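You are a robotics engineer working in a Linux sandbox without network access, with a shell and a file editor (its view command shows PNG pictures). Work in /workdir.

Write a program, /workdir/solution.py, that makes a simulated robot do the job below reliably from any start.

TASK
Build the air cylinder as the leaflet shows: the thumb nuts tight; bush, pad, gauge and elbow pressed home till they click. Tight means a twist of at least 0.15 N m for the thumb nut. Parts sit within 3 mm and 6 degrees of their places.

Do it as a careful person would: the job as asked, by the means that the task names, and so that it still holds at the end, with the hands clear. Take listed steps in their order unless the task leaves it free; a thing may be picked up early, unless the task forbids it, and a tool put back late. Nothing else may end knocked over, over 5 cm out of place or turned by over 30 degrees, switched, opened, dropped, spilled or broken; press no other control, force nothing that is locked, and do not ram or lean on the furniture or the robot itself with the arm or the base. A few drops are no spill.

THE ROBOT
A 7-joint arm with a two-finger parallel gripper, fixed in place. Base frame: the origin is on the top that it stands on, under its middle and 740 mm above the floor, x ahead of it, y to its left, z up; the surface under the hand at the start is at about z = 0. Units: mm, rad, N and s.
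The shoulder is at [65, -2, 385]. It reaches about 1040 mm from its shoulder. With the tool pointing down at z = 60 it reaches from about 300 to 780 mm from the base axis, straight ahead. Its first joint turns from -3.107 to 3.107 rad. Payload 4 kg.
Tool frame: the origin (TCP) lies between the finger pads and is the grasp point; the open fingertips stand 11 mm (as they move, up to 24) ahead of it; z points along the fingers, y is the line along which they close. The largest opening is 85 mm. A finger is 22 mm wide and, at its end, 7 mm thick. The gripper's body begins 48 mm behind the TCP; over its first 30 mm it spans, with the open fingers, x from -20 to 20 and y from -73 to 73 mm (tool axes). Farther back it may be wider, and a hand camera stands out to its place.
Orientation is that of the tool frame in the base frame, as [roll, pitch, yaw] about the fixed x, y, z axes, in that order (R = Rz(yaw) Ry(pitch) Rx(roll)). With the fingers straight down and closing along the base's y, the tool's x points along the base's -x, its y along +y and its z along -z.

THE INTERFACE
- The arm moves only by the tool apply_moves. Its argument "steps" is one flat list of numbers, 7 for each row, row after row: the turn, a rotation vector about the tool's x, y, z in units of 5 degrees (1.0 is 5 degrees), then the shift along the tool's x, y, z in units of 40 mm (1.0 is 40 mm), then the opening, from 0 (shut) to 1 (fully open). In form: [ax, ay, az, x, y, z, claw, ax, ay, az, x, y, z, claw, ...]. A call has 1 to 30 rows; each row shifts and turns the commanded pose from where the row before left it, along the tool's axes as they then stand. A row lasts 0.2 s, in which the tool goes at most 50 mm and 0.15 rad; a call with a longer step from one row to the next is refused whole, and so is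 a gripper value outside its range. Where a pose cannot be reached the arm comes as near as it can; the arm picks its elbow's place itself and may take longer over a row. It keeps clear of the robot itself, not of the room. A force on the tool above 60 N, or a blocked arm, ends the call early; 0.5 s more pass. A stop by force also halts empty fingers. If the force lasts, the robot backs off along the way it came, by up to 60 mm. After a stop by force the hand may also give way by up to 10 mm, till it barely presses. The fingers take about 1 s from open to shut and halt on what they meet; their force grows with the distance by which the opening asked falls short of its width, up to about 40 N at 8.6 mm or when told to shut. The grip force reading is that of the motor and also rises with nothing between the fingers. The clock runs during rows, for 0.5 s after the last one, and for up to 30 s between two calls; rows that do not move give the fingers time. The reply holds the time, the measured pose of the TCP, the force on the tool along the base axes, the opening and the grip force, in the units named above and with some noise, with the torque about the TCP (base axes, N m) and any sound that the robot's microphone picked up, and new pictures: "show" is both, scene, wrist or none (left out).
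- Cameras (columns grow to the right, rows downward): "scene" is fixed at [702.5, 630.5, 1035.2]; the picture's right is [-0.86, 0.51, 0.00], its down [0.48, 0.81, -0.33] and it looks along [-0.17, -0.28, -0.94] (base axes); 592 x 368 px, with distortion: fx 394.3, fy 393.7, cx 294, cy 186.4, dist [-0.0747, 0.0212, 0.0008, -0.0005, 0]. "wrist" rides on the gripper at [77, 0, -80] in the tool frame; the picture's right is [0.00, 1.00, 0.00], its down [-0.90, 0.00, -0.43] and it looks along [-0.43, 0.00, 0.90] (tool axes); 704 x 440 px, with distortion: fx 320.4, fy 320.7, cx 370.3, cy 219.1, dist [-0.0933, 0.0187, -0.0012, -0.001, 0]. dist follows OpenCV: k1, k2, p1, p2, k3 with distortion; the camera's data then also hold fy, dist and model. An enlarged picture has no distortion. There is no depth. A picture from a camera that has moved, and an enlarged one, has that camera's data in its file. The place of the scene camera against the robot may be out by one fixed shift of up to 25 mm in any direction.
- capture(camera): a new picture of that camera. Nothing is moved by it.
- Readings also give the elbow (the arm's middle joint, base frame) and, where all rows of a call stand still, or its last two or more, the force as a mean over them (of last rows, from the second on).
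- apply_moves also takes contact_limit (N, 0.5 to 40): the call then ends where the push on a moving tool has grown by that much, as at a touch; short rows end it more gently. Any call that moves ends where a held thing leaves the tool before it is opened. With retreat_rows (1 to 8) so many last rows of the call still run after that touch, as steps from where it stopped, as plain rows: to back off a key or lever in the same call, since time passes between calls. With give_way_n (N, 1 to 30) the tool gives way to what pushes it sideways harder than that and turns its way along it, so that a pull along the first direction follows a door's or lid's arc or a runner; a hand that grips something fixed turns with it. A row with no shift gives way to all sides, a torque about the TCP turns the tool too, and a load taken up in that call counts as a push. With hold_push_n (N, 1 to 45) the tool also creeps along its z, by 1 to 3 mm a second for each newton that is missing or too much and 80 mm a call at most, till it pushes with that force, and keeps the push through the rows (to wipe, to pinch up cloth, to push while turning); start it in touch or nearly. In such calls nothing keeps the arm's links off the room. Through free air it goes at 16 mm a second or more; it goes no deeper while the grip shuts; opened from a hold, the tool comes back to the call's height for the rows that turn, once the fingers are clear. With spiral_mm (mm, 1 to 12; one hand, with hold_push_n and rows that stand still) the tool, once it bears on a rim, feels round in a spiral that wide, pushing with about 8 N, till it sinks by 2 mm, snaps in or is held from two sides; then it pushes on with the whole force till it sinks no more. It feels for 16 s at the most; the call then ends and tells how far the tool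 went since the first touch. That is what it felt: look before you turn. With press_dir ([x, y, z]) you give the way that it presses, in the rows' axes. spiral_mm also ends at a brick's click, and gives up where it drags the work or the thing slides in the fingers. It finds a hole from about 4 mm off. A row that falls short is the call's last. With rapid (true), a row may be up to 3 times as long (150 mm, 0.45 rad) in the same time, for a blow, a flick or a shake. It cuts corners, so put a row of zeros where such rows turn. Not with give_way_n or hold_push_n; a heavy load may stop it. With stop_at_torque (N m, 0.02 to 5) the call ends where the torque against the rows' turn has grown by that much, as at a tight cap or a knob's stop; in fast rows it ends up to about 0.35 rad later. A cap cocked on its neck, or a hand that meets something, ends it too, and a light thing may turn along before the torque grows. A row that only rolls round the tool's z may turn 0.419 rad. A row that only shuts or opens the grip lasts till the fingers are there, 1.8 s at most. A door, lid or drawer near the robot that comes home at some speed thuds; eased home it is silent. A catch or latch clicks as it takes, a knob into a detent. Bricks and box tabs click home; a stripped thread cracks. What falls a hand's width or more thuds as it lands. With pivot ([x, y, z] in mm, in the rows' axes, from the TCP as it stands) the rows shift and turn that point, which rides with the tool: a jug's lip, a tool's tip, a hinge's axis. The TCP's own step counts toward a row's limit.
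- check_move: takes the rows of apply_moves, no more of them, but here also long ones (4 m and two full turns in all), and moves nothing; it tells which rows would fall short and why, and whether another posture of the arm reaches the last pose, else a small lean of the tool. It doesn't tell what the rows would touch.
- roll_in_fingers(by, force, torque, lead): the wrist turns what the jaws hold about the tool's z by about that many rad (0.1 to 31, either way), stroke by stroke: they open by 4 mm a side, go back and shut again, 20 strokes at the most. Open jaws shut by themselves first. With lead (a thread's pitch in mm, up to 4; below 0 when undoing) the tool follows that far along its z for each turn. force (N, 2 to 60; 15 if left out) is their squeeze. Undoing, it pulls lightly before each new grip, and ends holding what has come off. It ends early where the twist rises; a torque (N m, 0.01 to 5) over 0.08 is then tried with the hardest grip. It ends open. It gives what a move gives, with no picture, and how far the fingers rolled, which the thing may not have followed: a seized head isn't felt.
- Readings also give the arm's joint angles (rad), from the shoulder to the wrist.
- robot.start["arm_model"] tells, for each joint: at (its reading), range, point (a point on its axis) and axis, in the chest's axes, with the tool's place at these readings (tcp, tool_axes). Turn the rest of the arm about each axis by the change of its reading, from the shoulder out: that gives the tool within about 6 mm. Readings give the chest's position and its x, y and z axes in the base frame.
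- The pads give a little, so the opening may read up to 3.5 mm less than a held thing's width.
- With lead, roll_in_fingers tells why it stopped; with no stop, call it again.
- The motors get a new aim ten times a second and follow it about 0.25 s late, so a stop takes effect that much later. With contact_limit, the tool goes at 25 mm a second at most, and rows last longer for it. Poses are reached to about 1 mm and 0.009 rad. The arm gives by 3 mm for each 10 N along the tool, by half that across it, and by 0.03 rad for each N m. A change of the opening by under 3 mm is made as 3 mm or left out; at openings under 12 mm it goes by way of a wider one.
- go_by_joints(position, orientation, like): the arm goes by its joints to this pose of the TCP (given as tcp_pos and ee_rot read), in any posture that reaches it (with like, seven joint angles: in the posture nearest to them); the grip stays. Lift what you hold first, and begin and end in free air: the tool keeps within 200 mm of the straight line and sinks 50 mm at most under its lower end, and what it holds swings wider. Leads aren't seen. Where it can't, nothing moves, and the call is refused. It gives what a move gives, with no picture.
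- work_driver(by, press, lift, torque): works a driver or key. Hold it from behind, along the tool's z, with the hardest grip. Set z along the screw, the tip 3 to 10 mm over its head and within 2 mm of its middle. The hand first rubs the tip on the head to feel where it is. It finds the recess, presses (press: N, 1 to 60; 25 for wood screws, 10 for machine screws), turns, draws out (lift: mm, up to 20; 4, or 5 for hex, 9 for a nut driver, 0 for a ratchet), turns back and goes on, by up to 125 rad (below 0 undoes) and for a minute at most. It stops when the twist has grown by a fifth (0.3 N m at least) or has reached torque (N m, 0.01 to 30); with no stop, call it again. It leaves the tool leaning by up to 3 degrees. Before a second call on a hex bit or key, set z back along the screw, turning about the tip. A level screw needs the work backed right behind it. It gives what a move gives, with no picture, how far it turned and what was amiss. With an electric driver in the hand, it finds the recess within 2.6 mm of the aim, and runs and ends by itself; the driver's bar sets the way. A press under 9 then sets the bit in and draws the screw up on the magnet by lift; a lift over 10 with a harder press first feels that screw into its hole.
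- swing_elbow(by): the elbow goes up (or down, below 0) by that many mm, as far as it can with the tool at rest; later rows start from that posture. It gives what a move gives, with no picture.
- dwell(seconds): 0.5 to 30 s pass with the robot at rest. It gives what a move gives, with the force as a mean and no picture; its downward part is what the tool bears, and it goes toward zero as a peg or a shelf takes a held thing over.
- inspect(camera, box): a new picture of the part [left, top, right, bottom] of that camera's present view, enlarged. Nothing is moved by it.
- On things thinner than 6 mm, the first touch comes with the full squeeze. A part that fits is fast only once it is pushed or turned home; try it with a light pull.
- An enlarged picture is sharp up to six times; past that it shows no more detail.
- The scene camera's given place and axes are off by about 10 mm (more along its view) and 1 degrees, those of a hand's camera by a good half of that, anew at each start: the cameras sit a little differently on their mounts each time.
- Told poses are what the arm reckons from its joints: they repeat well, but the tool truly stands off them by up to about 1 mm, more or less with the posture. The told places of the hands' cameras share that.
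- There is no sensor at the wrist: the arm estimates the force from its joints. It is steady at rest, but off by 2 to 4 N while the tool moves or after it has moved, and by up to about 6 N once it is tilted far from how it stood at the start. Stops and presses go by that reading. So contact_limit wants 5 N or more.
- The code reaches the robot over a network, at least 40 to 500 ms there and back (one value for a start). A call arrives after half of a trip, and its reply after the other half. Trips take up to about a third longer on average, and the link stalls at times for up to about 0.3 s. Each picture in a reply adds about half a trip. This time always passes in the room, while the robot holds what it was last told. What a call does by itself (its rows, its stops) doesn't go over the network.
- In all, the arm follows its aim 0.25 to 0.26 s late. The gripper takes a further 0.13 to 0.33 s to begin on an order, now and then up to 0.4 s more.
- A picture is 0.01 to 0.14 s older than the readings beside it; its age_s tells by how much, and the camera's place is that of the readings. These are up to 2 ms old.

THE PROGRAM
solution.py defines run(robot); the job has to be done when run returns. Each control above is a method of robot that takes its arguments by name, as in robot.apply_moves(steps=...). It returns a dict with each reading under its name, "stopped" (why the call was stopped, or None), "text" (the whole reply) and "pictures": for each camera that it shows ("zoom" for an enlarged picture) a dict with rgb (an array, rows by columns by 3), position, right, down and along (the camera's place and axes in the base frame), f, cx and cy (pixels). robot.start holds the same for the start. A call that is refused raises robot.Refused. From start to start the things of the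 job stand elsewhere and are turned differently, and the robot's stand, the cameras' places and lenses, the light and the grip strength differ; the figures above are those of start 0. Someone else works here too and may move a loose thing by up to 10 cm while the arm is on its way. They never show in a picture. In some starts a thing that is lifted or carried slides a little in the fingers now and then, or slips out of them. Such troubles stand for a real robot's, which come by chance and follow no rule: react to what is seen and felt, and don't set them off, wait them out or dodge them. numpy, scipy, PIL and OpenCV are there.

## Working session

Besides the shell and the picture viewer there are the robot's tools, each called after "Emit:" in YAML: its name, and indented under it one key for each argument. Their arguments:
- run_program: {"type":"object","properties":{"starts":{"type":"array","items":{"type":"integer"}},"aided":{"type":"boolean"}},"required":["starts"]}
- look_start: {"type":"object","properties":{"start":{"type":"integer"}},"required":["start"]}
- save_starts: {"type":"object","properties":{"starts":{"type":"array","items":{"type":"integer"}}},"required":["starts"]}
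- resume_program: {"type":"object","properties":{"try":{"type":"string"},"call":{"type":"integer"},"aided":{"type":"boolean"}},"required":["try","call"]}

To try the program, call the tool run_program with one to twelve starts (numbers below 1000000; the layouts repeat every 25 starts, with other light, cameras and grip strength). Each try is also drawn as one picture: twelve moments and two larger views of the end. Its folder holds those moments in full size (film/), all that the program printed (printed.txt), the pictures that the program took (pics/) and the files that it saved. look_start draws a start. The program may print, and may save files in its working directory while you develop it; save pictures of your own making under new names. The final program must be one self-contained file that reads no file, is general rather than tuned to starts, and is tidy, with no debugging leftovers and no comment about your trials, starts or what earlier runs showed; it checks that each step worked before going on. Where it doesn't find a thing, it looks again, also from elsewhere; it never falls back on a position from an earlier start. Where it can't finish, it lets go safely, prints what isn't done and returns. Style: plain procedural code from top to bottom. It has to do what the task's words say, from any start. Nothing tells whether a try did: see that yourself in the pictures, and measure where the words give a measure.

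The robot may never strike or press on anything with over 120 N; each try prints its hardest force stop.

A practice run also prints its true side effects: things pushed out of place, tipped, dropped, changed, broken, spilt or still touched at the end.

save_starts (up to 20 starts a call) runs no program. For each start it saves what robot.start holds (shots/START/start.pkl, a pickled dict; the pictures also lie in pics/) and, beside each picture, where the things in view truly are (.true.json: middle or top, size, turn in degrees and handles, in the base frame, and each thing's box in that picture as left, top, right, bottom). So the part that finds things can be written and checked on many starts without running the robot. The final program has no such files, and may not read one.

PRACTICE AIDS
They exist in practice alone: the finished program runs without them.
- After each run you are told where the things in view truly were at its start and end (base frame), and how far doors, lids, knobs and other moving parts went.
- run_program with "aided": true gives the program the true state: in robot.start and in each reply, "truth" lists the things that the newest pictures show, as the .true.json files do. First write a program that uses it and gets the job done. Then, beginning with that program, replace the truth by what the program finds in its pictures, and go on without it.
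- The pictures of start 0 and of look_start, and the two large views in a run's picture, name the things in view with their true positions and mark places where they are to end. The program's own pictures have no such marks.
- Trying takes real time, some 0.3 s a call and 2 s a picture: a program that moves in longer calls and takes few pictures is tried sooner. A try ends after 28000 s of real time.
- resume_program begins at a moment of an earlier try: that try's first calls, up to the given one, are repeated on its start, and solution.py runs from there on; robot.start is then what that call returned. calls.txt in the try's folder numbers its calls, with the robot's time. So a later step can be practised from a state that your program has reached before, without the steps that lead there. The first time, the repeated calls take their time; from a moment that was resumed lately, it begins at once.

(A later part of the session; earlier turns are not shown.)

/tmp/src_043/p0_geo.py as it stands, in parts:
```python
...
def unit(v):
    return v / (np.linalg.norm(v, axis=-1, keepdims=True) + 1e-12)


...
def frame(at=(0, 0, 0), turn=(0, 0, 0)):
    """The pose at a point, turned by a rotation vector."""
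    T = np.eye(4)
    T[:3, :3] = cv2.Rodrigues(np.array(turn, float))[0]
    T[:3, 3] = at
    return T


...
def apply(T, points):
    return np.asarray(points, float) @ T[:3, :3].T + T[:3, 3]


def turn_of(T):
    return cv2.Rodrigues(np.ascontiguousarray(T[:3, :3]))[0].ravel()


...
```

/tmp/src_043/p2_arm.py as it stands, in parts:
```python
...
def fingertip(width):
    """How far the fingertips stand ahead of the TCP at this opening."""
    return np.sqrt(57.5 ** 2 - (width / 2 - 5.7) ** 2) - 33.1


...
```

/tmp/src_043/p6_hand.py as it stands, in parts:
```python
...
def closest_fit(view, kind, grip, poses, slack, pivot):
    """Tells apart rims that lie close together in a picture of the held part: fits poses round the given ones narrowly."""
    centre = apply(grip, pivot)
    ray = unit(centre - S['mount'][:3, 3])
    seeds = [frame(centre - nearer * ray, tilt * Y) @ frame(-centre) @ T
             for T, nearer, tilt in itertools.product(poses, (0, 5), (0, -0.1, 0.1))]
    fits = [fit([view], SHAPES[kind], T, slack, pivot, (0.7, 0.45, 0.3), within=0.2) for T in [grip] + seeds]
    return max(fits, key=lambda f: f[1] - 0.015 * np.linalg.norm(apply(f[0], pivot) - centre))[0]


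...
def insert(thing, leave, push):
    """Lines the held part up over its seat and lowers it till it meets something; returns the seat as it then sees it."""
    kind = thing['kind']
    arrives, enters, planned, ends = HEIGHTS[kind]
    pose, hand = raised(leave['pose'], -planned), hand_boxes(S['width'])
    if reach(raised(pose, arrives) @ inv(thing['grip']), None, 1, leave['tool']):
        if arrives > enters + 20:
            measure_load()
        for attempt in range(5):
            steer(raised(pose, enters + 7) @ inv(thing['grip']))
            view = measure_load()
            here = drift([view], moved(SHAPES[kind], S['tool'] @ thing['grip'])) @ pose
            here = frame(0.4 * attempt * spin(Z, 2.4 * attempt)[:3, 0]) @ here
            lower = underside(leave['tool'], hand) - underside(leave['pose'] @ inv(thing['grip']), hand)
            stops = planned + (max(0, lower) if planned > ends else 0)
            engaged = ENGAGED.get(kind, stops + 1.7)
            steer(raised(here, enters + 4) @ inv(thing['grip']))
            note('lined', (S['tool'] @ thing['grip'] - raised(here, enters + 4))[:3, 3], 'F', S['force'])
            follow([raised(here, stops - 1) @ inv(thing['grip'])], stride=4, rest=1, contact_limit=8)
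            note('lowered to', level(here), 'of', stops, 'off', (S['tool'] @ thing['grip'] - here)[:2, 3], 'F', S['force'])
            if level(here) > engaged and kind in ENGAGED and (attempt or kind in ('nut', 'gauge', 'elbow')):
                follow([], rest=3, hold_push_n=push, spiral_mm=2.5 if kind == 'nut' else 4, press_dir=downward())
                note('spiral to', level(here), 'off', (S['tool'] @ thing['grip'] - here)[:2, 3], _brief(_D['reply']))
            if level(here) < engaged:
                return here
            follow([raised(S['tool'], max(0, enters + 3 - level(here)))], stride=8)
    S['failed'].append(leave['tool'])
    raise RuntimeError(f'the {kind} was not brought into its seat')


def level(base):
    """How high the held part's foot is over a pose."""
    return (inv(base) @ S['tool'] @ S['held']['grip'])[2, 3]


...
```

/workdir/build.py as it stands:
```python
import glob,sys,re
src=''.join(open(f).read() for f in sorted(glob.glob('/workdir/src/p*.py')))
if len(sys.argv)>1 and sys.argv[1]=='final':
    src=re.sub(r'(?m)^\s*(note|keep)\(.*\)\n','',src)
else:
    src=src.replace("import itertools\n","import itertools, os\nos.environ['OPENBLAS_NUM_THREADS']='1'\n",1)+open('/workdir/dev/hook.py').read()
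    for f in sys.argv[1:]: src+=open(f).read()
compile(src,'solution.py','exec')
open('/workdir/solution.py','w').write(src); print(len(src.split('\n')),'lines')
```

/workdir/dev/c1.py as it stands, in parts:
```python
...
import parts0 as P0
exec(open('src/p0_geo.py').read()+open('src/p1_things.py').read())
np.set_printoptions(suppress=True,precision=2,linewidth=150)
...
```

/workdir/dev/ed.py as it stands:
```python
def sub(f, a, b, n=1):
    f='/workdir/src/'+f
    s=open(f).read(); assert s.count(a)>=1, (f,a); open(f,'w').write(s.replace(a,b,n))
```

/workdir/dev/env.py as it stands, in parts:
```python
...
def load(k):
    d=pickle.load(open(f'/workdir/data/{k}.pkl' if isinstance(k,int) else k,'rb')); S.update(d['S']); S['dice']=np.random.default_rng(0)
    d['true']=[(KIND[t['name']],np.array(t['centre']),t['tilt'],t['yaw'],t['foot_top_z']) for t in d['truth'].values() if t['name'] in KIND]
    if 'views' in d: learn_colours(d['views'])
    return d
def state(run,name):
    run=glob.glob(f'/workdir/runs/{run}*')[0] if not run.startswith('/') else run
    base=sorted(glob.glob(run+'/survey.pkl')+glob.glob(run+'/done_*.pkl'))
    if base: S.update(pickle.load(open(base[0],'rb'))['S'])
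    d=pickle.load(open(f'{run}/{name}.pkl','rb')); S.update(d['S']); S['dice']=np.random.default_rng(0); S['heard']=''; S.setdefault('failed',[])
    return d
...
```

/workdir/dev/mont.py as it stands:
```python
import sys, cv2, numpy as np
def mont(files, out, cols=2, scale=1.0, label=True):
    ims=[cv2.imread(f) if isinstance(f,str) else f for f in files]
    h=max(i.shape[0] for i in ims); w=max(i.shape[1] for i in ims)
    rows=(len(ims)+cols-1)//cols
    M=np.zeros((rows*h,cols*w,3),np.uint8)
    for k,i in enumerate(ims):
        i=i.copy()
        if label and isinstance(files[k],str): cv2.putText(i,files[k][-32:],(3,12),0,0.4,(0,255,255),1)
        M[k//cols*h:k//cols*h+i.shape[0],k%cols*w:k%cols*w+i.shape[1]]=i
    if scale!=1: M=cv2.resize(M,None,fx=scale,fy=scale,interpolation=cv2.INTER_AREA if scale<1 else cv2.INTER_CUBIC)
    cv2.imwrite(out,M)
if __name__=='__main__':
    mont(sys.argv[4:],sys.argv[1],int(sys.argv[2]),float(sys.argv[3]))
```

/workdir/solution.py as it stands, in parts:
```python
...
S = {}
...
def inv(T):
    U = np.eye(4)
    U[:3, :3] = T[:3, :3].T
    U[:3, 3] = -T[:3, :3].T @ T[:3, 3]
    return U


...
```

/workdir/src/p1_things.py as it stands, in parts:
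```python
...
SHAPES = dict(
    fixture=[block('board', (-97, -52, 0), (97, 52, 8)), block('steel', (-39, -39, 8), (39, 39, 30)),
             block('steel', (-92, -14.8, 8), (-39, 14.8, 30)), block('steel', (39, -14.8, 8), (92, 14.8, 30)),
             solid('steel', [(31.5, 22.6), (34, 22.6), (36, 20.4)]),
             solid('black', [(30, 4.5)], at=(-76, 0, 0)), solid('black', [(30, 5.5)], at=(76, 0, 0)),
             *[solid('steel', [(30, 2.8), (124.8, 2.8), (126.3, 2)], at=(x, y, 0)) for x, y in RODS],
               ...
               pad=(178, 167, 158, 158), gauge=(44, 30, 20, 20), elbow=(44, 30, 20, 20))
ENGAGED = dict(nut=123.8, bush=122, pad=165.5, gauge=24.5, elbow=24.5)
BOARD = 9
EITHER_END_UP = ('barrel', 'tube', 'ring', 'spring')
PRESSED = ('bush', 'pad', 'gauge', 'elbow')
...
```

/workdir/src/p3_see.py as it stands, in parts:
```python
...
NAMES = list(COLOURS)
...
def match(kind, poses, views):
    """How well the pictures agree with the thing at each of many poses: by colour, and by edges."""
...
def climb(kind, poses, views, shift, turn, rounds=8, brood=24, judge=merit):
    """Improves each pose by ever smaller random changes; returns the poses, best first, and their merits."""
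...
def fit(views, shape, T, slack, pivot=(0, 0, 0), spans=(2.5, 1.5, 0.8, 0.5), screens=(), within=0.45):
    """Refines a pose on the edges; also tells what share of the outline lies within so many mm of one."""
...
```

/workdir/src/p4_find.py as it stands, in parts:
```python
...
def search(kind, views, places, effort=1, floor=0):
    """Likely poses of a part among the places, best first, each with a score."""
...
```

```bash
cd /workdir; cat > dev/k10.py <<'E'
exec(open('/workdir/dev/env.py').read())
import re
from multiprocessing import Pool
cv2.setNumThreads(1)
def job(f):
    run,name=os.path.dirname(f),os.path.basename(f)[:-4]
    d=pickle.load(open(f,'rb'))
    if d['kind'] not in ('nut',)+PRESSED: return None
    d=state(run,name); v=d['views'][0]; kind=d['kind']; grip=d['grip']
    if 'odds' not in S or len(S['odds'])!=len(NAMES): return None
    pivot = apply(inv(grip), Z * (fingertip(S['width']) - 6)); centre=apply(grip,pivot)
    own=dict(v,tool=np.eye(4),width=max(0,S['width']-3*(kind=='elbow'))); own.pop('coarse',None)
    slack = (1, 0.2, 2, 0.004, 0.05, 0.004)
    first = fit([own], SHAPES[kind], grip, slack, pivot)
    guess = climb(kind, np.array([grip] * 8), [own], (3, 0.3, 4), (0.01, 0.15, 0.01), 12)[0][0]
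    second = fit([own], SHAPES[kind], guess, slack, pivot)
    ray = unit(centre - S['mount'][:3, 3])
    seeds = [frame(centre - nearer * ray, tilt * Y) @ frame(-centre) @ T for T, nearer, tilt in itertools.product((first[0],second[0]), (0, 5), (0, -0.1, 0.1))]
    rows=[]
    for T in [grip]+seeds:
        U,a=fit([own], SHAPES[kind], T, slack, pivot, (0.7, 0.45, 0.3), within=0.2)
        c,e=match(kind,U[None],[own])
        rows.append([a,c[0],e[0],*(apply(U,pivot)-centre),*(inv(d['found'])@U)[:3,3],np.degrees(turn_of(U@inv(grip)))[1]])
    L=[l for l in open(run+'/log.txt').read().split('\n') if '<' not in l[:22]]
    i=[k for k,l in enumerate(L) if l.startswith(f'[{name[4:]} ') and 'load' in l][0]
    m=[re.search(r'(?:lowered|spiral) to ([\d.]+)',l) for l in L[i+1:i+4]]
    m=[float(x[1]) for x in m if x]
    return run[-3:]+name,kind,np.array(rows),m[-1] if m else np.nan
fs=sorted(glob.glob('/workdir/runs/03[89]*/load*.pkl')+glob.glob('/workdir/runs/04*/load*.pkl'))
print(len(fs))
with Pool(2) as p: out=[o for o in p.map(job,fs,4) if o]
pickle.dump(out,open('/tmp/k10.pkl','wb'))
E
time python3 dev/k10.py; cat > /tmp/t.py <<'E'
import pickle,numpy as np
np.set_printoptions(suppress=True,precision=2,linewidth=170)
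out=pickle.load(open('/tmp/k10.pkl','rb'))
V=[(0,0,.015),(.125,.5,.015),(.25,1,.015),(.25,0,.015),(.25,1,.025),(0,0,.025),(.4,0.5,.015)]
def pick(r,v): return r[np.argmax(r[:,0]+v[0]*r[:,1]+v[1]*r[:,2]-v[2]*np.linalg.norm(r[:,3:6],axis=1))]
for kind,lo,hi in (('nut',110,124),('bush',100,122),('pad',150,165.5),('gauge',10,24.5),('elbow',10,24.5)):
    O=[o for o in out if o[1]==kind]; print(kind,len(O))
    for v in V:
        P=np.array([pick(o[2],v) for o in O]); lv=np.array([o[3] for o in O]); k=(lv>lo)&(lv<hi); L=(lv+P[:,8])[k]
        print('  ',v,'level %.2f sd %.2f range %.1f %.1f'%(L.mean(),L.std(),L.min(),L.max()),'shift sd',P[:,3:6].std(0),'n>4:',(np.linalg.norm(P[:,3:6],axis=1)>4).sum())
    for o in O:
        P=np.array([pick(o[2],v) for v in V])
        if np.ptp(P[:,3:6],axis=0).max()>2.5: print('     ',o[0],o[3],*[p[[3,5]].round(0) for p in P])
E
python3 /tmp/t.py
```

```text
1540
nut 299
   (0, 0, 0.015) level 122.37 sd 0.85 range 117.1 127.2 shift sd [0.7  0.4  0.78] n>4: 0
   (0.125, 0.5, 0.015) level 122.36 sd 0.85 range 117.1 127.2 shift sd [0.73 0.4  0.82] n>4: 1
   (0.25, 1, 0.015) level 122.38 sd 0.88 range 117.1 127.2 shift sd [0.74 0.4  0.8 ] n>4: 1
   (0.25, 0, 0.015) level 122.37 sd 0.84 range 117.5 127.2 shift sd [0.74 0.4  0.83] n>4: 1
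   (0.25, 1, 0.025) level 122.38 sd 0.89 range 117.1 127.4 shift sd [0.69 0.4  0.74] n>4: 0
   (0, 0, 0.025) level 122.37 sd 0.84 range 117.1 127.2 shift sd [0.68 0.4  0.76] n>4: 0
   (0.4, 0.5, 0.015) level 122.36 sd 0.85 range 117.5 127.2 shift sd [0.74 0.4  0.84] n>4: 1
      338load439 nan [-1.  1.] [-4.  5.] [-4.  5.] [-4.  5.] [-1.  1.] [-1.  1.] [-4.  5.]
bush 76
   (0, 0, 0.015) level 113.08 sd 0.58 range 111.7 114.4 shift sd [0.64 0.37 0.64] n>4: 0
   (0.125, 0.5, 0.015) level 113.07 sd 0.57 range 111.7 114.4 shift sd [0.64 0.37 0.65] n>4: 0
   (0.25, 1, 0.015) level 113.09 sd 0.59 range 111.7 114.4 shift sd [0.64 0.37 0.7 ] n>4: 0
   (0.25, 0, 0.015) level 113.08 sd 0.57 range 111.7 114.4 shift sd [0.63 0.37 0.64] n>4: 0
   (0.25, 1, 0.025) level 113.09 sd 0.59 range 111.7 114.4 shift sd [0.64 0.37 0.7 ] n>4: 0
   (0, 0, 0.025) level 113.08 sd 0.58 range 111.7 114.4 shift sd [0.64 0.37 0.64] n>4: 0
   (0.4, 0.5, 0.015) level 113.08 sd 0.56 range 111.7 114.2 shift sd [0.63 0.37 0.66] n>4: 0
pad 62
   (0, 0, 0.015) level 161.81 sd 2.91 range 157.5 165.5 shift sd [0.67 0.38 0.48] n>4: 0
   (0.125, 0.5, 0.015) level 161.78 sd 2.91 range 157.3 165.5 shift sd [0.66 0.38 0.47] n>4: 0
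   (0.25, 1, 0.015) level 161.76 sd 2.91 range 157.3 165.4 shift sd [0.66 0.38 0.47] n>4: 0
   (0.25, 0, 0.015) level 161.76 sd 2.90 range 157.3 165.5 shift sd [0.67 0.38 0.47] n>4: 0
   (0.25, 1, 0.025) level 161.77 sd 2.91 range 157.3 165.4 shift sd [0.66 0.38 0.46] n>4: 0
   (0, 0, 0.025) level 161.83 sd 2.90 range 157.5 165.5 shift sd [0.65 0.38 0.46] n>4: 0
   (0.4, 0.5, 0.015) level 161.75 sd 2.91 range 157.3 165.5 shift sd [0.66 0.38 0.47] n>4: 0
gauge 62
   (0, 0, 0.015) level 21.66 sd 0.46 range 20.4 22.5 shift sd [0.74 0.4  1.21] n>4: 1
   (0.125, 0.5, 0.015) level 21.66 sd 0.44 range 20.4 22.5 shift sd [0.69 0.4  1.1 ] n>4: 1
   (0.25, 1, 0.015) level 21.66 sd 0.44 range 20.4 22.5 shift sd [0.69 0.4  1.08] n>4: 1
   (0.25, 0, 0.015) level 21.66 sd 0.45 range 20.4 22.5 shift sd [0.69 0.4  1.12] n>4: 1
   (0.25, 1, 0.025) level 21.66 sd 0.45 range 20.4 22.5 shift sd [0.69 0.4  1.07] n>4: 1
   (0, 0, 0.025) level 21.64 sd 0.46 range 20.4 22.5 shift sd [0.68 0.39 1.12] n>4: 1
   (0.4, 0.5, 0.015) level 21.68 sd 0.44 range 20.4 22.5 shift sd [0.76 0.4  1.16] n>4: 1
      311load780 22.21 [ 2. -3.] [-1.  0.] [-1.  0.] [-1.  0.] [-1.  0.] [-1.  0.] [-1.  0.]
      336load888 21.24 [-1.  1.] [-1.  1.] [-1.  1.] [-1.  1.] [-1.  1.] [-1.  1.] [ 2. -3.]
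elbow 184
   (0, 0, 0.015) level 21.00 sd 0.67 range 18.3 22.4 shift sd [0.79 0.47 0.82] n>4: 0
   (0.125, 0.5, 0.015) level 20.98 sd 0.70 range 18.3 22.4 shift sd [0.79 0.47 0.84] n>4: 0
   (0.25, 1, 0.015) level 20.98 sd 0.69 range 18.3 22.4 shift sd [0.75 0.48 0.82] n>4: 1
   (0.25, 0, 0.015) level 20.99 sd 0.68 range 18.3 22.4 shift sd [0.79 0.47 0.84] n>4: 0
   (0.25, 1, 0.025) level 21.03 sd 0.65 range 19.1 22.7 shift sd [0.73 0.48 0.79] n>4: 1
   (0, 0, 0.025) level 21.03 sd 0.63 range 18.3 22.4 shift sd [0.76 0.47 0.78] n>4: 0
   (0.4, 0.5, 0.015) level 21.02 sd 0.67 range 18.4 22.7 shift sd [0.74 0.49 0.81] n>4: 1
      315load975 21.1 [ 2. -3.] [ 2. -3.] [-1.  4.] [ 2. -3.] [-1.  4.] [ 2. -3.] [-1.  3.]
real	1m25.207s
user	2m42.867s
sys	0m1.816s
```

```bash
cd /workdir; cat > /tmp/e.py <<'E'
exec(open('/workdir/dev/ed.py').read())
sub('p6_hand.py', "key=lambda f: f[1] - 0.015 * np.linalg.norm(apply(f[0], pivot) - centre))[0]", "key=lambda f: f[1] - 0.025 * np.linalg.norm(apply(f[0], pivot) - centre))[0]")
sub('p6_hand.py', """            if level(here) < engaged:
                return here
""", """            if (BESIDE_ROD if kind == 'nut' else 0) < level(here) < engaged:
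                return here
""")
sub('p1_things.py', """ENGAGED = dict(nut=123.8, bush=122, pad=165.5, gauge=24.5, elbow=24.5)
BOARD = 9
""", """
# A part has entered its seat once its foot is below this height; a nut that sinks much deeper has missed its rod.
ENGAGED, BESIDE_ROD = dict(nut=123.8, bush=122, pad=165.5, gauge=24.5, elbow=24.5), 118.5

BOARD = 9
""")
E
python3 /tmp/e.py; grep -il "crack" runs/04*/log.txt; grep -ho "heard: [a-z, ]*" runs/04*/log.txt | sed 's/ stopped.*//' | sort | uniq -c | sort -rn | head; cat src/p2_arm.py
```

```text
    228 heard: snap
      6 heard: thud
      4 heard: snap stops so far
      1 heard: thud, thud
# ---------------------------------------------------------------- the arm

SHOULDER = np.array([60.0, 0, 385])
UPPER_ARM, FOREARM, WRIST_TO_TCP = 420.8, 314.3, 309.5
WIDEST = 85.0
DOWN = spin(X, PI)


def call(control, **arguments):
    """Uses one of the robot's controls and keeps the readings."""
    reply = getattr(S['robot'], control)(**arguments)
    if 'tcp_pos' in reply:
        take_readings(reply)
    S['heard'] += reply['text'].partition('heard:')[2]
    return reply


def take_readings(reply):
    roll, pitch, yaw = reply['ee_rot']
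    S['tool'] = frame(reply['tcp_pos'], Z * yaw) @ spin(Y, pitch) @ spin(X, roll)
    S['width'], S['force'] = reply['grip_width'], np.array(reply['wrist_force'], float)
    S['joints'] = np.array(reply['joint angles'], float)


def postures(poses):
    """For each tool pose, with the elbow upright: how awkward it is (infinite if out of reach), and the wrist's roll."""
    poses = np.asarray(poses).reshape(-1, 4, 4)
    w = (poses[:, :3, 3] - WRIST_TO_TCP * poses[:, :3, 2] - SHOULDER).T
    span, out = np.linalg.norm(w, axis=0), np.hypot(w[0], w[1])
    bend = np.arccos(((span ** 2 - UPPER_ARM ** 2 - FOREARM ** 2) / (2 * UPPER_ARM * FOREARM)).clip(-1, 1))
    lean = np.arctan2(out, w[2]) - np.arctan2(FOREARM * np.sin(bend), UPPER_ARM + FOREARM * np.cos(bend))
    M = turns(np.outer(-lean - bend, Y)) @ turns(np.outer(-heading(w), Z)) @ poses[:, :3, :3]
    swivel, pitch, roll = abs(heading(M[:, :2, 2].T)), np.arccos(M[:, 2, 2].clip(-1, 1)), np.arctan2(M[:, 2, 1], M[:, 2, 0])
    fine = ((262 < span) & (span < 722) & (out > 170) & (abs(heading(w)) < 2.9) & (lean > 0.1)
            & (0.25 < pitch) & (pitch < 1.95) & (swivel < 2.7) & (abs(roll) < 2.9))
    return np.where(fine, 1.5 * (swivel - 1.6).clip(0), np.inf), roll


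def links(joints):
    """The tool's pose, and a point on and the direction of each joint's axis."""
    model, T, points, axes = S['arm'], frame(SHOULDER * Z), [], []
    for point, axis, change in zip(np.array(model['point']), unit(np.array(model['axis'])), joints - model['at']):
        points.append(apply(T, point))
        axes.append(T[:3, :3] @ axis)
        R = spin(axis, change)
        T = T @ placed(R, point - R[:3, :3] @ point)
    tool = frame(model['tcp'])
    tool[:3, :3] = np.transpose(model['tool_axes'])
    return T @ tool, np.array(points), np.array(axes)


def arm_follows(way):
    """Whether the arm, going the way with the least joint motion, keeps within its joints' ranges and its elbow clear."""
    joints, now, (low, high) = S['joints'], S['joints'], np.transpose(S['arm']['range'])
    for goal in way:
        for _ in range(2):
            T, points, axes = links(joints)
            J = np.c_[np.cross(axes, T[:3, 3] - points), axes].T
            step = J.T @ np.linalg.solve(J @ J.T + 1e-6 * np.eye(6), np.r_[(goal - T)[:3, 3], turn_of(goal @ inv(T))])
            joints = joints + step
        if (joints < low + 0.05).any() or (joints > high - 0.05).any() or abs(step).max() > 0.05:
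            return False
        if abs(joints[2]) > max(1.3, abs(now[2]) + 0.1) or joints[5] * np.sign(now[5]) < min(0.08, abs(now[5]) - 0.03):
            return False
        if min(((S['room'] - p) ** 2).sum(1).min() for p in (points[3], (points[3] + points[5]) / 2)) < 85 ** 2:
            return False
    return True


def fingertip(width):
    """How far the fingertips stand ahead of the TCP at this opening."""
    return np.sqrt(57.5 ** 2 - (width / 2 - 5.7) ** 2) - 33.1


def hand_boxes(width):
    """The hand as (low, high) corners in the tool frame; the first two boxes are the pads."""
    tip, h = fingertip(width), width / 2
    fingers = [(11, h, h + 6.8, tip - 37.5, tip), (8, h + 6, h + 13, tip - 42, tip - 6),
               (13.5, h, h + 22, tip - 50, tip - 40), (13.5, np.clip(7, h - 9, h), h + 32, tip - 64, tip - 44),
               (20, 7, h + 32 + 0.22 * (WIDEST - width), -64, tip - 58)]
    boxes = [box for x, y0, y1, z0, z1 in fingers
             for box in ([(-x, y0, z0), (x, y1, z1)], [(-x, -y1, z0), (x, -y0, z1)])]
    body = 62 + 0.14 * width
    return np.array(boxes + [[(-20, -body, -103), (20, body, -48)], [(-38, -38, -145), (38, 38, -90)],
                             [(-56, -14, -126), (-30, 14, -86)], [(35, -15, -125), (96, 15, -78)],
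                             [(25, -50, -172), (77, 50, -140)], [(-46, -46, -360), (46, 46, -140)]], float)


def gap(T, boxes, points):
    """The least distance, up to 40, from boxes that ride on the pose T to the points."""
    P = apply(inv(T), points)
    P = P[((P > boxes[:, 0].min(0) - 40) & (P < boxes[:, 1].max(0) + 40)).all(1)].astype(np.float32)
    least = 40.0
    for low, high in boxes.astype(np.float32) if len(P) else ():
        d = np.maximum(low - P, P - high)
        least = min(least, (np.linalg.norm(d.clip(0), axis=1) + d.max(1).clip(None, 0)).min())
    return least


def underside(T, boxes):
    """The height of the lowest corner of boxes that ride on the pose T."""
    return T[2, 3] + (boxes * T[2, :3]).min(1).sum(1).min()


def clearance(T, boxes, points):
    """The least distance, up to 40, from such boxes to the points and the table."""
    return min(underside(T, boxes) - S['table'], gap(T, boxes, points))


def between(A, B, count):
    """Poses along the straight way from A (left out) to B."""
    turn = turn_of(inv(A) @ B)
    return [placed(A @ frame(turn=turn * t), A[:3, 3] + t * (B[:3, 3] - A[:3, 3]))
            for t in np.arange(1, count + 1) / count]


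def follow(poses, opening=None, stride=40, rest=0, **options):
    """Takes the tool through the poses; returns why it stopped early, or None."""
    S['opening'] = S['opening'] if opening is None else float(np.clip(opening, 0, WIDEST))
    way = [S['tool']]
    for goal in poses:
        step = inv(way[-1]) @ goal
        way += between(way[-1], goal, int(max(np.linalg.norm(step[:3, 3]) / stride, np.linalg.norm(turn_of(step)) / 0.13)) + 1)
    way += way[-1:] * rest
    rows = [[*np.degrees(turn_of(step)) / 5, *step[:3, 3] / 40, S['opening'] / WIDEST]
            for step in (inv(A) @ B for A, B in zip(way, way[1:]))]
    for i in range(0, len(rows), 30):
        stopped = call('apply_moves', steps=[float(x) for row in rows[i:i + 30] for x in row], **options)['stopped']
        emptied = 'left the tool' in (stopped or '')
        if S['held'] and (S['width'] < S['held']['width'] - 4 or emptied):
            lose_load()
        if emptied:
            done = i + np.argmin([np.linalg.norm((T - S['tool']) * (200, 200, 200, 1)) for T in way[i:i + 31]])
            return follow(way[done + 1:], None, stride + 0.1, **options)
        if stopped:
            return stopped
    return None


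def lose_load():
    """Notes that the held part has fallen, and opens the fingers."""
    thing, S['held'] = S['held'], None
    T = S['tool'] @ thing['grip']
    thing['pose'] = placed(T, T[:3, 3] * (1, 1, 0))
    call('dwell', seconds=3)
    raise RuntimeError(f"the {thing['kind']} slipped out of the fingers")


def polar(T, roll):
    """A pose as bearing, radius and height about the first joint, lean (two numbers) and twist."""
    at = T[:3, 3] - SHOULDER * X
    R = spin(Z, -heading(at)) @ T
    lean = swing(-Z, R[:3, 2])
    twist = heading((inv(lean) @ R)[:3, 0])
    return np.array([heading(at), np.hypot(at[0], at[1]), at[2], *turn_of(lean)[:2], roll + wrap(twist - roll)])


def from_polar(c):
    return frame(SHOULDER * X, Z * c[0]) @ frame((c[1], 0, c[2]), (c[3], c[4], 0)) @ spin(Z, c[5]) @ DOWN


def stretch(T):
    """How far the wrist is from the shoulder at a pose of the tool."""
    return np.linalg.norm(apply(T, -WRIST_TO_TCP * Z) - SHOULDER)


def lifted(c, top):
    """A polar pose raised to a height, and leant outward as far as the arm's reach then needs."""
    over = np.r_[c[:2], max(c[2], top), c[3:]]
    while top > c[2] and over[4] > -1.2 and stretch(from_polar(over)) > 712:
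        over[4] -= 0.05
    return over


def way_out(T, length, boxes, points):
    """The roomiest straight way of a length from a cramped pose, that pose included."""
    directions = [Z, -T[:3, 2], *[unit(Z + slope * out) for slope in (0.4, 1.2) for out in circle(8)]]
    ends = [frame(length * d) @ T for d in directions]
    ways = [between(T, end, length // 10) for end in ends if length and stretch(end) < max(722, stretch(T))] or [[]]
    rooms = [np.array([clearance(U, boxes, points) for U in way]) for way in ways]
    least = min(2, clearance(T, boxes, points) - 0.5)
    merits = [room.clip(None, 20).sum() if (room > least).all() else -np.inf for room in rooms]
    return [T] + (ways[np.argmax(merits)] if max(merits) > -np.inf else [])


def skimming(a, b, top, free):
    """Corners of a way between two polar poses that rises toward a top only when the things on the way call for it."""
    corners, level = [a], a[2]
    steps = np.linspace(a, b, 3 + int(np.linalg.norm((from_polar(a) - from_polar(b))[:2, 3]) / 25))
    steps[:, 2] = a[2]
    for c, after in zip(steps, steps[1:]):
        while level < top and not all(free(from_polar(lifted(d, level))) for d in (c, after)):
            level = min(top, level + 20)
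        corners += [lifted(c, level), lifted(after, level)]
    return corners + [b]


def route(first, last, boxes, points, onward):
    """The lowest free way (up, across and down) that joins two ways, such that the arm can go on through further poses."""
    start, goal = first[-1], last[0]
    a, b = polar(start, S['joints'][6]), polar(goal, S['joints'][6])
    twists = [b[5] + k * 2 * PI for k in (0, -1, 1) if abs(b[5] + k * 2 * PI) < 5.8]
    ends = [(T, min(0.6 * room, room - 0.5)) for T in (start, goal) for room in [clearance(T, boxes, points)]]

    def free(T):
        away = [room + 0.25 * np.linalg.norm((T - end)[:2, 3]) + 30 * np.linalg.norm((T - end)[:3, :3]) for end, room in ends]
        return clearance(T, boxes, points) > min(18, *away)

    def through(corners):
        way = []
        for c, d in zip(corners, corners[1:]):
            length = np.abs(d - c) * [max(c[1], d[1]), 1, 1, 300, 300, 200]
            count = int(np.linalg.norm(length) / 22) + (length.max() > 1e-6)
            way += [from_polar(c + (d - c) * (i + 1) / count) for i in range(count)]
        whole, half = first[1:] + way + last[1:], len(way) // 2
        return whole if all(map(free, way[half:] + way[:half])) and arm_follows(whole + onward) else None

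    low, high = sorted((a[2], b[2]))
    tops = [low, *[top for top in (low + 60, low + 120, low + 180) if top < high - 20]]
    for twist, top in itertools.product(twists, tops + [high + rise for rise in (0, 30, 60, 100, 150, 220, 300)]):
        b[5] = twist
        way = through([a, lifted(a, top), lifted(b, top), b])
        if way is not None:
            return S['held'] and top > a[2] + 25 and through(skimming(a, b, top, free)) or way
    return None


def thin_out(way, stride):
    """Drops poses that lie so close to their neighbours that one row can cover them."""
    kept = [S['tool']]
    for T, after in zip(way, way[1:]):
        step, on = inv(kept[-1]) @ after, after[:3, 3] - T[:3, 3]
        if (np.linalg.norm(step[:3, 3]) > stride or np.linalg.norm(turn_of(step)) > 0.129
                or angle_between(T[:3, 3] - kept[-1][:3, 3], on) > 0.5):
            kept.append(T)
    return kept[1:] + way[-1:]


def load_boxes():
    """The hand as it is now, with what it holds."""
    boxes = hand_boxes(S['width'])
    if S['held']:
        P = apply(S['held']['grip'], cloud(S['held']['kind']))
        boxes = np.vstack([boxes, [[P.min(0), P.max(0)]]])
    return boxes


def travel(goal, opening=None, rest=1, then=None):
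    """Takes the tool to the goal clear of everything known; returns whether it got there."""
    if S['swung']:
        S['swung'] = False
        call('swing_elbow', by=200)
    boxes = load_boxes() if opening is None else np.vstack([load_boxes(), hand_boxes(opening)[:10]])
    points = obstacles(goal[:3, 3])
    onward = [] if then is None else between(goal, then, 1 + int(np.linalg.norm((then - goal)[:3, 3]) / 20))
    for lead in (0, 60, 140) if clearance(S['tool'], boxes, points) < 25 or then is not None else (0,):
        way = route(way_out(S['tool'], lead, boxes, points), way_out(goal, lead, boxes, points)[::-1], boxes, points, onward)
        if way is not None:
            break
    else:
        note('    no route')
        return False
    stride = 30 if S['held'] else 46
    if follow(thin_out(way, stride), opening, stride + 1, rest):
        raise RuntimeError('the arm met something on its way')
    S['swung'] = abs(np.sin(S['joints'][2])) > 0.6
    return np.linalg.norm((S['tool'] - goal)[:3, 3]) < 8


def reach(goal, opening=None, rest=1, then=None):
    """Travels to the goal, if need be by way of an upright posture."""
    if travel(goal, opening, rest, then):
        return True
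    straighten_arm()
    return travel(goal, opening, rest, then)


def elbow_is_up():
    return S['joints'][1] > 0 and abs(S['joints'][2]) < 1.3


def set_upright(T):
    """Goes by the joints to a pose with the fingers straight down and the elbow upright; returns whether it could."""
    bearing, twist = polar(T, 0)[[0, 5]]
    try:
        reply = call('go_by_joints', position=T[:3, 3].tolist(), orientation=[PI, 0, float(heading(T[:3, 0]))],
                     like=[float(bearing), 0.45, 0, 1.35, 0, 1.33, float(twist)])
    except S['robot'].Refused:
        return False
    if reply['stopped']:
        raise LookupError('the arm is blocked')
    return elbow_is_up()


def unfold_arm():
    """Raises the hand from where it starts. An arm that is wound up is unwound while its upper arm stands erect."""
    follow([placed(S['tool'], [*S['tool'][:2, 3], max(370, S['tool'][2, 3])])])
    if elbow_is_up():
        return
    bearing, *_, twist = polar(S['tool'], 0)
    for radius in (380, 320):
        call('swing_elbow', by=300)
        follow([from_polar([bearing, radius, 400, 0, 0, twist])], rest=1)
    for radius, twist in itertools.product((340, 380), (0, twist / 2, twist)):
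        if elbow_is_up() or set_upright(from_polar([bearing, radius, 400, 0, 0, twist])):
            return


def straighten_arm():
    """Goes to a high, open place in front of the fixture and sets the elbow upright there."""
    bearing = heading(apply(S['fixture'], (0, -100, 0)) - SHOULDER)
    for twist in (0, np.sign(S['joints'][6]), S['joints'][6]):
        T = from_polar([bearing, 470, 380, 0, 0, twist])
        if travel(T) or twist == S['joints'][6] and clearance(S['tool'], load_boxes(), obstacles(T[:3, 3])) > 39:
            if not set_upright(T):
                call('swing_elbow', by=200)
            return


def cloud(kind):
    """Points on the surface of a thing, in its own frame."""
    if ('cloud', kind) not in S:
        S['cloud', kind] = skin(SHAPES[kind], 5 if kind == 'fixture' else 3.5)[0]
    return S['cloud', kind]


def obstacles(near, leave_out=None):
    """Points on everything that the hand has to keep clear of, set closest round one place."""
    P = np.vstack([S['room'], S['clutter'], *[apply(t['pose'], cloud(t['kind'])) for t in S['things']
                                              if t is not leave_out and t is not S['held']]])
    size = np.where(np.linalg.norm(P[:, :2] - near[:2], axis=1) < 75, 2, 11)
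    return P[np.unique(P // size[:, None] @ [1e8, 1e4, 1] + size / 20, return_index=True)[1]]
```

```bash
cd /workdir; cat > /tmp/e.py <<'E'
exec(open('/workdir/dev/ed.py').read())
sub('p2_arm.py', '"""Notes that the held part has fallen, and opens the fingers."""', '"""Notes that the held part has fallen, and lets it come to rest before it is looked for."""')
E
python3 /tmp/e.py; python3 build.py final; awk 'length>127' solution.py; grep -n "note(\|keep(\|_D\b" solution.py; python3 -m pyflakes solution.py 2>&1 | head; cp solution.py /tmp/final_candidate.py; python3 build.py
```

```text
2087 lines
python3.13: No module named pyflakes
2169 lines
```

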